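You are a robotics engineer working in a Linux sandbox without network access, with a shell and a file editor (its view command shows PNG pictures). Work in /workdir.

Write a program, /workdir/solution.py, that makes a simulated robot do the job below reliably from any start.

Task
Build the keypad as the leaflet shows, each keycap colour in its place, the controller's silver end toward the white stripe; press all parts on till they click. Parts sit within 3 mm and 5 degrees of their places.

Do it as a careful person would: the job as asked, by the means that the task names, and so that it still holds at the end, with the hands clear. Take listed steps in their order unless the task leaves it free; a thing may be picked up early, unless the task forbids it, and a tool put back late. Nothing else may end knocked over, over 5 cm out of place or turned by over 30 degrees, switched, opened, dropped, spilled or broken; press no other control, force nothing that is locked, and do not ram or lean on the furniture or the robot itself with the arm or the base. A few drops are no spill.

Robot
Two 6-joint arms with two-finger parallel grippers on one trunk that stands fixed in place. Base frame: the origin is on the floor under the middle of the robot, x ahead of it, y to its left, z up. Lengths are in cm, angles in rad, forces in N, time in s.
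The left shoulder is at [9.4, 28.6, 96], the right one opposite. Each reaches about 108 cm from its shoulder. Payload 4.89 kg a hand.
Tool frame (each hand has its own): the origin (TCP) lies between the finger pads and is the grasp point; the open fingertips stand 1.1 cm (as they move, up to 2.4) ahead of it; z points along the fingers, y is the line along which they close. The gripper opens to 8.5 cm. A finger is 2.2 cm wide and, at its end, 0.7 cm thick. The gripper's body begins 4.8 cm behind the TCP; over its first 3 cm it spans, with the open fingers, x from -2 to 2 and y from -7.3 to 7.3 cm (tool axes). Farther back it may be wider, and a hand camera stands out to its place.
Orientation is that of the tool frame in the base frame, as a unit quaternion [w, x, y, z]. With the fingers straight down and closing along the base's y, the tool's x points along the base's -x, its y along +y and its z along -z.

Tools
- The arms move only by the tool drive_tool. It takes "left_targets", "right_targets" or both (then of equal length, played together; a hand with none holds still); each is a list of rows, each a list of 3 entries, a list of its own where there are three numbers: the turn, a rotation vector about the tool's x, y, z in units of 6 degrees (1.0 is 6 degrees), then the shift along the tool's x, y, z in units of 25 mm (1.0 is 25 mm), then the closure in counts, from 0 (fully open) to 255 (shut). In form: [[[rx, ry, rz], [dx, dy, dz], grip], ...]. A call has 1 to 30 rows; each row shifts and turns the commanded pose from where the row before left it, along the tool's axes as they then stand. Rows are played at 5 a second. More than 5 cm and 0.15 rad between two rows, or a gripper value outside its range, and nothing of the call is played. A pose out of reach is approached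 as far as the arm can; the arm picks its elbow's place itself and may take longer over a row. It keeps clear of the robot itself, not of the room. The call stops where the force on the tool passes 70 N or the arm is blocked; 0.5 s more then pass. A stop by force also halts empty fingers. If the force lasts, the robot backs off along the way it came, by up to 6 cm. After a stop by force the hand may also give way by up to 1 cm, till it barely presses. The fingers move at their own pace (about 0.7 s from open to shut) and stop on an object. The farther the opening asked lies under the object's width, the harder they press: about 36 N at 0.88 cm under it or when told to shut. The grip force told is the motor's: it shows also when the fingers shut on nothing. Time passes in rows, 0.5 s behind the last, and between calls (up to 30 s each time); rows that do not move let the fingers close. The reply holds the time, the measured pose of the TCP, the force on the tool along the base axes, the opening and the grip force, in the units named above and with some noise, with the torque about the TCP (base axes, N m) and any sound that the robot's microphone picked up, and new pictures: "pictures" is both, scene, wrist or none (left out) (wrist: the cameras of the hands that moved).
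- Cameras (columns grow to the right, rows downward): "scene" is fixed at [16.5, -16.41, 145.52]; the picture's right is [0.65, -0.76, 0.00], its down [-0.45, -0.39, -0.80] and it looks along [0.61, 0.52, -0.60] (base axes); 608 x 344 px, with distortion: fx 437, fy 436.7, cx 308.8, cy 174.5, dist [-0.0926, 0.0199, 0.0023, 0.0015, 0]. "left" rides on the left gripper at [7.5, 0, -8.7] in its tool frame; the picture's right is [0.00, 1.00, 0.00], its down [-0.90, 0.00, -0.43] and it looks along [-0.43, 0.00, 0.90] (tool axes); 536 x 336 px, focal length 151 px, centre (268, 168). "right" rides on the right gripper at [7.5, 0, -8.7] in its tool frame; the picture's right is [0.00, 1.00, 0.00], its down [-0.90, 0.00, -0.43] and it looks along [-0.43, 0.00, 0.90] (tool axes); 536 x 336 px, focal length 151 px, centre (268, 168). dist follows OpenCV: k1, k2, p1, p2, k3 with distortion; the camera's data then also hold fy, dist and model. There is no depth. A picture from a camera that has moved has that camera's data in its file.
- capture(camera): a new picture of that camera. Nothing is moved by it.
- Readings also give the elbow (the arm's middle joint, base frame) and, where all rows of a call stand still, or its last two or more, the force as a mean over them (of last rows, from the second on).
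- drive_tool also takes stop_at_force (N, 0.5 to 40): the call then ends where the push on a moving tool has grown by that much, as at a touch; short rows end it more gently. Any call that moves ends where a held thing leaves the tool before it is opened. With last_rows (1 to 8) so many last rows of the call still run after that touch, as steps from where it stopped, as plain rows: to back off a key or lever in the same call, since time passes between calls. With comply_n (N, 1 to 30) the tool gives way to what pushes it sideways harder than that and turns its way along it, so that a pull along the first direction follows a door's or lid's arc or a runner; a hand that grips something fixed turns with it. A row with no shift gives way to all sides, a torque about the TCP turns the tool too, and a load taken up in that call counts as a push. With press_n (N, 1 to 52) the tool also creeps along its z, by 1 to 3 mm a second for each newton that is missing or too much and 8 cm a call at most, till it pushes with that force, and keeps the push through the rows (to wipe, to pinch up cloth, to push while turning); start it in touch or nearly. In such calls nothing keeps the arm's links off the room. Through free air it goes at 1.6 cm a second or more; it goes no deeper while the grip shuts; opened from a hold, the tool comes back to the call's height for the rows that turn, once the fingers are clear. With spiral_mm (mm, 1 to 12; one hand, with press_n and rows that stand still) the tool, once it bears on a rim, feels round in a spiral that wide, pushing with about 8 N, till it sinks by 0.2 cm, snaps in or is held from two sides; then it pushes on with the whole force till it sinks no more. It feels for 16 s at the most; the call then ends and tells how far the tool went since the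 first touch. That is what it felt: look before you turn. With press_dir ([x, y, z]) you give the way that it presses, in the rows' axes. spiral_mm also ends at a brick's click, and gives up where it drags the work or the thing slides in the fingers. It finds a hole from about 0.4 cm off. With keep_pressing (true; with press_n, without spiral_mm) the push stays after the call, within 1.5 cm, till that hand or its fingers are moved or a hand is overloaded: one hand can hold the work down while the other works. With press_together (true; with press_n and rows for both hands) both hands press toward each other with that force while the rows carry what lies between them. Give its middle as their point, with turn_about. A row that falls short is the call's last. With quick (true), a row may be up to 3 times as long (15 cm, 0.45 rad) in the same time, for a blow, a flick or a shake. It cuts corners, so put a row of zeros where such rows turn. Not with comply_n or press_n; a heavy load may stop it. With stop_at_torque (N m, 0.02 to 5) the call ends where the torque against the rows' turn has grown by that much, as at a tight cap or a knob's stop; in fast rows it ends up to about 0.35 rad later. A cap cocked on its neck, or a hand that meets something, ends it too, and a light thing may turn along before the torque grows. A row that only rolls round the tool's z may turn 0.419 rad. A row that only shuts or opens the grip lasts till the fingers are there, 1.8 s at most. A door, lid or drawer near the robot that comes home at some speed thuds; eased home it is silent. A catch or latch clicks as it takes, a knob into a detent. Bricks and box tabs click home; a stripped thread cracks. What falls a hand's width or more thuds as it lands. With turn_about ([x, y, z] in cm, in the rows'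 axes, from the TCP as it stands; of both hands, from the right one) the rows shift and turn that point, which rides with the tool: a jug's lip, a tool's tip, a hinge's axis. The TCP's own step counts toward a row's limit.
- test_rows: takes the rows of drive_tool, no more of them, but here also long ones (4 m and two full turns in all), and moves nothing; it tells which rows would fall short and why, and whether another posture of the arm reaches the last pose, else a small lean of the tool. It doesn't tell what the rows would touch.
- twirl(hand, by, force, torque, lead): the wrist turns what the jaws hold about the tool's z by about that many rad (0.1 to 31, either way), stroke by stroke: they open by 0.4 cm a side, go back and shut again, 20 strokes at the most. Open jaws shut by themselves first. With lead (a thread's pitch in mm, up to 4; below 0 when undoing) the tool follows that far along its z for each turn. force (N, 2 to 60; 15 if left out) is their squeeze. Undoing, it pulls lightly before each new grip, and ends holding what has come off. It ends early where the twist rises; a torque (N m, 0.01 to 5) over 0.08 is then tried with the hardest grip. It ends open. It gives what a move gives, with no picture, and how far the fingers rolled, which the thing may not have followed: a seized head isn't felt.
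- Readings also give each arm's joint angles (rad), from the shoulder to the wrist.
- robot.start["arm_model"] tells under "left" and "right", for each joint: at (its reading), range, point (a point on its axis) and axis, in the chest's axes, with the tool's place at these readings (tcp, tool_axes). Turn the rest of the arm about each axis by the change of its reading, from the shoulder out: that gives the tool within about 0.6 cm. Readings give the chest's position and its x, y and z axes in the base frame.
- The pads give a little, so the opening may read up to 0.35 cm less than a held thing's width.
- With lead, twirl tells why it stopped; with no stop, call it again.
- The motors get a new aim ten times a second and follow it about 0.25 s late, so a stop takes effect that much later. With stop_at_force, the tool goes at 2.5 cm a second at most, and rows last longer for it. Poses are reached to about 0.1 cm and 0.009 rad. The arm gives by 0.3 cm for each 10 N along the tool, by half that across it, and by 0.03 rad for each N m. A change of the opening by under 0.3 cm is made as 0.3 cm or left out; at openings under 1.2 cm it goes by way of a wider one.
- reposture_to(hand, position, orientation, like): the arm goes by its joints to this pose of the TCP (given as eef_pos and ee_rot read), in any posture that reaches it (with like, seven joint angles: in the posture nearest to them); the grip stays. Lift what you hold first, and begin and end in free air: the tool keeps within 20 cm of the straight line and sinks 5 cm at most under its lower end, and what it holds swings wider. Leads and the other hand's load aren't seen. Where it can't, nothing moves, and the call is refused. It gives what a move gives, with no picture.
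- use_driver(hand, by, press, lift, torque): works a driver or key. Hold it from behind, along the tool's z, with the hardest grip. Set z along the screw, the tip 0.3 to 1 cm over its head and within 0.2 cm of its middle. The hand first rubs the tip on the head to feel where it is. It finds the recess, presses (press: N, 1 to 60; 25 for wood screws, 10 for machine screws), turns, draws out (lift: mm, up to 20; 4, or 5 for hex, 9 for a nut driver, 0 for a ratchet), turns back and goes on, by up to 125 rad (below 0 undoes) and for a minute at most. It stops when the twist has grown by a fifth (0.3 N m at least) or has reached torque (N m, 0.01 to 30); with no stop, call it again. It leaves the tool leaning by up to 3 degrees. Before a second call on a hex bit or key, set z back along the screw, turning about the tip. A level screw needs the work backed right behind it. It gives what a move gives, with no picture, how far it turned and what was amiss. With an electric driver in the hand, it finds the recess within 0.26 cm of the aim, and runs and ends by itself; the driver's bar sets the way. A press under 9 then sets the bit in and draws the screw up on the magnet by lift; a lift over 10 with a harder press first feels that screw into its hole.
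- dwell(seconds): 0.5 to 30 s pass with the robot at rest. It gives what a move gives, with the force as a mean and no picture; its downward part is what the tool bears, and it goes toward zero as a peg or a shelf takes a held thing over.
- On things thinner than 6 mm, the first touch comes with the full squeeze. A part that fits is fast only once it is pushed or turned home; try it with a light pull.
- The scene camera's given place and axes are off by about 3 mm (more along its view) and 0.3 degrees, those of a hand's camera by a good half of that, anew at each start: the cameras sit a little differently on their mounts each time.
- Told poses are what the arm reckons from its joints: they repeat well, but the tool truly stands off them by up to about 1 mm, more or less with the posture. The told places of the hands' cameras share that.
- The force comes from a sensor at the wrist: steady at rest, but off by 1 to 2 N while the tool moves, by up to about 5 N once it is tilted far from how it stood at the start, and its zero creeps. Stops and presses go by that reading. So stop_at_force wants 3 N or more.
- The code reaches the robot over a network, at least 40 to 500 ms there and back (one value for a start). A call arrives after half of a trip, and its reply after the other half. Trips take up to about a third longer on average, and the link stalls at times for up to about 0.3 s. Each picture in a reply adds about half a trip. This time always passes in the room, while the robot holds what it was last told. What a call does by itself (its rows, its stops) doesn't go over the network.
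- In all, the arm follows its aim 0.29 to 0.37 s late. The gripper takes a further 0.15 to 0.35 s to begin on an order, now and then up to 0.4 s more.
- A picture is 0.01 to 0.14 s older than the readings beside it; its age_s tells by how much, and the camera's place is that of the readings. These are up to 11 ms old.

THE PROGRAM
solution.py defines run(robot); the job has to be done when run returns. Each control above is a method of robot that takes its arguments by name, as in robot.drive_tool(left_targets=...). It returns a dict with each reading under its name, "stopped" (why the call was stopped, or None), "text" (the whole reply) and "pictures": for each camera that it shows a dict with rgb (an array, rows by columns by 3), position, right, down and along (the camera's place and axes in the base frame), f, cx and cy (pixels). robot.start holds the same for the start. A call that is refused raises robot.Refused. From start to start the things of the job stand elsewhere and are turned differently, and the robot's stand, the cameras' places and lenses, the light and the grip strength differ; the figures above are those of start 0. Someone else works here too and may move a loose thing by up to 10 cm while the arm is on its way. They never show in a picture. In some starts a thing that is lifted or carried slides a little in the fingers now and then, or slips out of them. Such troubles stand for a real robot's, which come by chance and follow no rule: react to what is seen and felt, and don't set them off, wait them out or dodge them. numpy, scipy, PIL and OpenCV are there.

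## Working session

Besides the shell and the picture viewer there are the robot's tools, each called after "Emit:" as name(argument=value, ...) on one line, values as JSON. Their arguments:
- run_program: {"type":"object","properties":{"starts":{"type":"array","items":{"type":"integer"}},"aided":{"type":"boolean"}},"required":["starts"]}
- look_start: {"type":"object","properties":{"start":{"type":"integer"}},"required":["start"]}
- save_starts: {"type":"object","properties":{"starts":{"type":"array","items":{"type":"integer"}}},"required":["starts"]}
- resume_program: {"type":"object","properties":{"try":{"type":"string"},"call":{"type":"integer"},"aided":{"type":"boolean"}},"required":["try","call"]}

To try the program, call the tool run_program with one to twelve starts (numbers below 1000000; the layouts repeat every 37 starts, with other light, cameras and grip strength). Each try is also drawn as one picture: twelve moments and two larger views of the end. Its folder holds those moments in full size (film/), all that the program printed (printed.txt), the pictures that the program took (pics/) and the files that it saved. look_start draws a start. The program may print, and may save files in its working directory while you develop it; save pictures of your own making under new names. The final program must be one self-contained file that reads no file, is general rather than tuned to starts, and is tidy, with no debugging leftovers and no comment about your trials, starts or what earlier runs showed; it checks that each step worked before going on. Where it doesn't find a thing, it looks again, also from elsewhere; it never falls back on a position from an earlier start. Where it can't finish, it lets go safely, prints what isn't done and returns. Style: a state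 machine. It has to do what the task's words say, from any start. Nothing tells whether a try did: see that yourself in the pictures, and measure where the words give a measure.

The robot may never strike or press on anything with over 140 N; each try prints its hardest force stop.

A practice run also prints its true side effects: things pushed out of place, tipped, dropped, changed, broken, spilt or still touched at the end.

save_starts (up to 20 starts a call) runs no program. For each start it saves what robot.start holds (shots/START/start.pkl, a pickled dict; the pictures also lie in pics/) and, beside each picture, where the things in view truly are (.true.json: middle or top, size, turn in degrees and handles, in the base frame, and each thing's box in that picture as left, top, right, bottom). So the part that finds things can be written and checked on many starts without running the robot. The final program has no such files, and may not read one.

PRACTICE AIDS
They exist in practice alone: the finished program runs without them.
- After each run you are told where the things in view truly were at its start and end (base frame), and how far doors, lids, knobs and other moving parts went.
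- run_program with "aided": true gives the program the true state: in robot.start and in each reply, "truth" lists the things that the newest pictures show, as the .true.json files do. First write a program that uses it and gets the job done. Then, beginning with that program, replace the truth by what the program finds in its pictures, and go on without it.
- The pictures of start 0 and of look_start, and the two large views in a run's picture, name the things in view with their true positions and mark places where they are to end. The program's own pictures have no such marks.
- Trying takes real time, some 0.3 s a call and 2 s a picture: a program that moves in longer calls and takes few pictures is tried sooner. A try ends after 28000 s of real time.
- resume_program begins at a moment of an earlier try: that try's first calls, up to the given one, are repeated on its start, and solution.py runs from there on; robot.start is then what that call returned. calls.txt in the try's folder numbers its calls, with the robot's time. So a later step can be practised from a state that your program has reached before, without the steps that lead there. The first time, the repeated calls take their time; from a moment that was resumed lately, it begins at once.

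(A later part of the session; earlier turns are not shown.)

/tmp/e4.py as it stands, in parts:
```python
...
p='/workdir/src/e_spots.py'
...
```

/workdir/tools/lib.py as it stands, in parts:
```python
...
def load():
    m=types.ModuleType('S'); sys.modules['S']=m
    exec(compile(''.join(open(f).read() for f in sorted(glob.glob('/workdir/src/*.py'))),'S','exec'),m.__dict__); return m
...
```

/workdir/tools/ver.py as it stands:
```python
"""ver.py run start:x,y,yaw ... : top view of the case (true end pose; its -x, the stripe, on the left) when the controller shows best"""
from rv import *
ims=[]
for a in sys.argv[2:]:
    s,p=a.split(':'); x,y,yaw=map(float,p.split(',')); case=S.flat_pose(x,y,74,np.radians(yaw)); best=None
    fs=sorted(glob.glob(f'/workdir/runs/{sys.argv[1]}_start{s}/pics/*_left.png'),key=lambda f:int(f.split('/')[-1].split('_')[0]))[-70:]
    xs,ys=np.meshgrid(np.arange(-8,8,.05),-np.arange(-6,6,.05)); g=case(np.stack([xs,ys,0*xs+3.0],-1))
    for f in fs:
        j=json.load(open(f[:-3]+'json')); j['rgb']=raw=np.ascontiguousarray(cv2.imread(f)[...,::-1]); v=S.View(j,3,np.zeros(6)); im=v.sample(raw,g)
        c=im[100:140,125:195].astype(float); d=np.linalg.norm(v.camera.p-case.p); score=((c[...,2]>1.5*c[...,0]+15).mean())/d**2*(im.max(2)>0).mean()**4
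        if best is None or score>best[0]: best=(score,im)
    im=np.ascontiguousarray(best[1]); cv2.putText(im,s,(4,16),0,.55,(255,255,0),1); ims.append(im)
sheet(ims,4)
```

```bash
cd /workdir/tools && export OMP_NUM_THREADS=1 OPENBLAS_NUM_THREADS=1 && cat > meas.py <<'E'
import numpy as np
D={
2000:((78.9,35.9,-89),(78.9,35.9,91),[(82.7,39.3,-179),(82.7,37.1,91),(82.8,34.9,1),(82.8,32.7,-179),(75.1,39.1,1),(75.1,36.9,1),(75.2,34.7,91),(75.2,32.5,91)],[(78.8,40.8),(79.0,31.0)]),
2001:((79.3,35.1,-87),(79.3,35.1,93),[(82.9,38.6,-177),(83.0,36.4,-177),(83.2,34.2,93),(83.3,32.0,93),(75.3,38.2,93),(75.5,36.0,93),(75.6,33.8,93),(75.7,31.6,-177)],[(79.6,30.2),(79.1,40.0)]),
2002:((86.5,36.0,177),(86.5,36.0,-3),[(89.6,32.0,177),(87.4,32.1,177),(85.2,32.2,-3),(83.0,32.4,87),(90.0,39.6,87),(87.8,39.7,-93),(85.6,39.8,-93),(83.4,40.0,87)],[(91.4,35.7),(81.6,36.2)]),
2003:((80.8,31.1,100),(80.8,31.1,100),[(77.7,27.2,-80),(77.3,29.3,-80),(76.9,31.5,100),(76.5,33.7,-80),(85.1,28.5,99),(84.8,30.6,-80),(84.4,32.8,100),(84.0,35.0,-80)],[(80.0,35.9),(81.7,26.2)]),
2004:((79.7,31.2,-87),(79.7,31.2,-87),[(83.3,34.7,3),(83.4,32.5,-176),(83.6,30.3,-87),(83.7,28.1,93),(75.7,34.3,93),(75.8,32.1,-87),(76.0,29.9,-177),(76.1,27.7,3)],[(80.0,26.3),(79.4,36.1)]),
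2008:((83.5,37.4,-73),(83.5,37.4,-73),[(86.2,41.7,-73),(86.8,39.6,17),(87.5,37.5,-163),(88.1,35.3,17),(78.9,39.4,-163),(79.6,37.3,107),(80.2,35.2,107),(80.9,33.1,17)],[(82.1,42.1),(85.0,32.7)]),
2018:((77.8,33.4,-8),(77.8,33.4,172),[(75.0,37.6,-8),(77.2,37.3,-97),(79.4,37.0,173),(81.6,36.7,-9),(74.0,30.1,172),(76.2,29.8,82),(78.4,29.5,171),(80.5,29.2,173)],[(82.6,32.7),(72.9,34.1)]),
2019:((80.3,35.3,-84),(80.3,35.3,96),[(83.8,38.9,97),(84.0,36.8,6),(84.2,34.6,7),(84.4,32.4,-84),(76.2,38.2,-174),(76.4,36.0,96),(76.6,33.8,-84),(76.9,31.6,-174)],[(80.8,30.4),(79.8,40.1)]),
2020:((79.7,36.3,-91),(79.7,36.3,89),[(83.5,39.6,-91),(83.5,37.4,-90),(83.5,35.2,90),(83.4,33.0,-91),(75.9,39.6,-92),(75.9,37.4,179),(75.9,35.2,179),(75.8,33.0,-90)],[(79.6,31.4),(79.7,41.2)]),
2033:((78.1,40.1,-7),(78.1,40.1,-7),[(75.3,44.3,83),(77.5,44.0,-7),(79.7,43.8,-7),(81.9,43.5,-7),(74.4,36.8,174),(76.6,36.5,83),(78.8,36.2,-97),(81.0,35.9,-7)],[(83.0,39.5),(73.3,40.7)]),
2034:((75.7,34.2,151),(75.7,34.2,-29),[(76.7,29.3,-119),(74.8,30.4,-119),(72.8,31.4,-29),(70.9,32.5,61),(80.4,35.9,-119),(78.5,37.0,60),(76.6,38.1,-30),(74.6,39.1,61)],[(71.4,36.6),(79.9,31.8)]),
2035:((79.6,36.2,-90),(79.6,36.2,90),[(83.4,39.5,180),(83.4,37.3,-90),(83.4,35.1,89),(83.4,32.9,-90),(75.8,39.5,90),(75.8,37.3,0),(75.8,35.1,90),(75.8,32.9,-180)],[(79.6,41.1),(79.6,31.3)]),
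}
P=[(x,y) for y in (3.8,-3.8) for x in (-3.3,-1.1,1.1,3.3)]
for s,(c,scr,caps,kn) in D.items():
    a=np.radians(c[2]); R=np.array([[np.cos(a),np.sin(a)],[-np.sin(a),np.cos(a)]]); loc=lambda p:R@(np.array(p[:2])-c[:2])
    e=[np.linalg.norm(loc(p)-q) for p,q in zip(caps,P)]+[np.linalg.norm(loc(scr))]+[np.linalg.norm(abs(loc(k))-(4.9,0)) for k in kn]
    t=[abs((p[2]-c[2]+45)%90-45) for p in caps]+[abs((scr[2]-c[2]+90)%180-90)]
    print(s,'worst mm %.1f'%(10*max(e)),'worst deg',max(t))
print(' '.join(f'{s}:{c[0][0]},{c[0][1]},{c[0][2]}' for s,c in D.items()),file=open('args.txt','w'))
E
python meas.py && sed -i 's/\[-70:\]/[-26:]/' ver.py && python ver.py 029 $(cat args.txt)
```

```text
2000 worst mm 0.9 worst deg 0
2001 worst mm 0.6 worst deg 0
2002 worst mm 0.6 worst deg 0
2003 worst mm 1.0 worst deg 1
2004 worst mm 0.5 worst deg 1
2008 worst mm 0.8 worst deg 0
2018 worst mm 0.6 worst deg 1
2019 worst mm 1.0 worst deg 1
2020 worst mm 0.9 worst deg 1
2033 worst mm 0.9 worst deg 1
2034 worst mm 1.0 worst deg 1
2035 worst mm 0.0 worst deg 1
```

View /workdir/v/a.png

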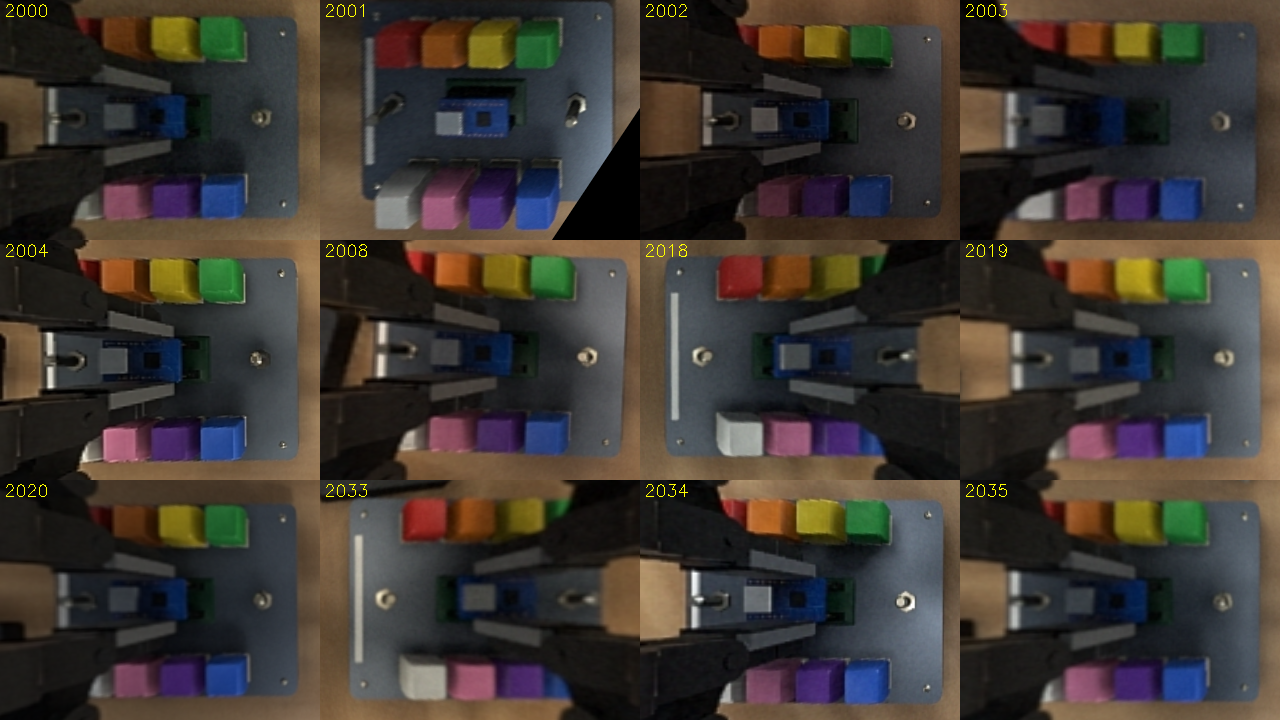

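```bash
cd /workdir && cmp solution.py runs/029_start2035/solution.py && echo "solution.py = the tested file"; grep -nE "open\(|imread|imwrite|pickle|truth|np\.save|np\.load|TODO|DEBUG|debug|\bstart [0-9]|trial|os\.|sys\." solution.py; grep -nE "^import|^from" solution.py; python - <<'E'
import json,glob
for r in ('029_start2033','027_start2012','028_start2021'):
    fs=sorted(glob.glob(f'/workdir/runs/{r}/pics/*_left.json'),key=lambda f:int(f.split('/')[-1].split('_')[0]))[:12]
    print(r,[(f.split('/')[-1][:3],round(json.load(open(f))['position'][2])) for f in fs])
E
head -c 1500 runs/029_start2033/calls.txt; cat runs/029_start*/printed.txt | sort | uniq -c
```

```text
solution.py = the tested file
6:from collections import Counter
7:from dataclasses import dataclass, field, replace
8:from enum import Enum, auto
9:from functools import cached_property, partial
10:from itertools import islice, permutations, product
12:import cv2
13:import numpy as np
14:from scipy.optimize import least_squares
15:from scipy.spatial.transform import Rotation
029_start2033 [('000', 110), ('003', 109), ('006', 98), ('011', 91), ('014', 91), ('016', 91), ('020', 109), ('022', 98), ('028', 91), ('031', 91), ('033', 91), ('036', 98)]
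027_start2012 [('000', 113), ('003', 109), ('006', 98), ('011', 91), ('014', 91), ('016', 91), ('020', 109), ('022', 98), ('027', 91), ('030', 91), ('032', 91), ('035', 98)]
028_start2021 [('000', 111), ('003', 109), ('006', 98), ('011', 91), ('014', 91), ('016', 91), ('020', 109), ('022', 98), ('028', 91), ('031', 91), ('033', 91), ('036', 98)]
1 2.1 s drive_tool
2 4.3 s drive_tool
3 4.5 s capture
4 6.4 s drive_tool
5 6.6 s capture
6 9.0 s drive_tool
7 13.0 s drive_tool
8 16.8 s drive_tool
9 17.0 s capture
10 20.4 s drive_tool
11 20.6 s capture
12 23.9 s drive_tool
13 24.1 s capture
14 25.5 s drive_tool
15 28.3 s drive_tool
16 28.5 s capture
17 30.4 s drive_tool
18 30.6 s capture
19 32.7 s drive_tool
20 37.0 s drive_tool
21 40.8 s drive_tool
22 41.0 s capture
23 44.3 s drive_tool
24 44.5 s capture
25 47.8 s drive_tool
26 48.0 s capture
27 51.4 s drive_tool
28 51.6 s capture
29 56.9 s drive_tool
30 57.1 s capture
31 60.9 s drive_tool
32 61.1 s capture
33 67.7 s drive_tool
34 67.9 s capture
35 74.3 s drive_tool
36 74.6 s capture
37 78.1 s drive_tool
38 78.3 s capture
39 83.2 s drive_tool
40 83.4 s capture
41 86.0 s drive_tool
42 88.8 s drive_tool
43 90.1 s drive_tool
44 91.8 s drive_tool
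45 94.3 s drive_tool
46 94.6 s capture
47 96.1 s drive_tool
48 96.3 s capture
49 97.6 s drive_tool
50 100.0 s drive_tool
51 102.4 s drive_tool
52 104.5 s drive_tool
53 105.9 s drive_tool
54 108.1 s drive_tool
55 108.3 s capture
56 111.2 s drive_tool
57 114.0 s drive_tool
58 115.5 s drive_tool
59 117.1 s drive_tool
60 120.1 s drive_tool
61 120.3 s capture
62 121.8 s drive_tool
63 122.0 s capture
64 123.3 s drive_tool
65 124.6 s drive_tool
66 125.7 s drive_tool
67 128.1 s drive_tool
68 130.6 s drive_tool
69 131.8 s drive_tool
70 133.2 s drive_tool
71 135.6 s drive_tool
72 135.8 s capture
73 138.3 s drive_tool
74 140.9 s drive_tool
75 14      1 CALIBRATE: the views of the case disagree
      3 CARRY: the switch slipped
     12 The keypad is built.
```

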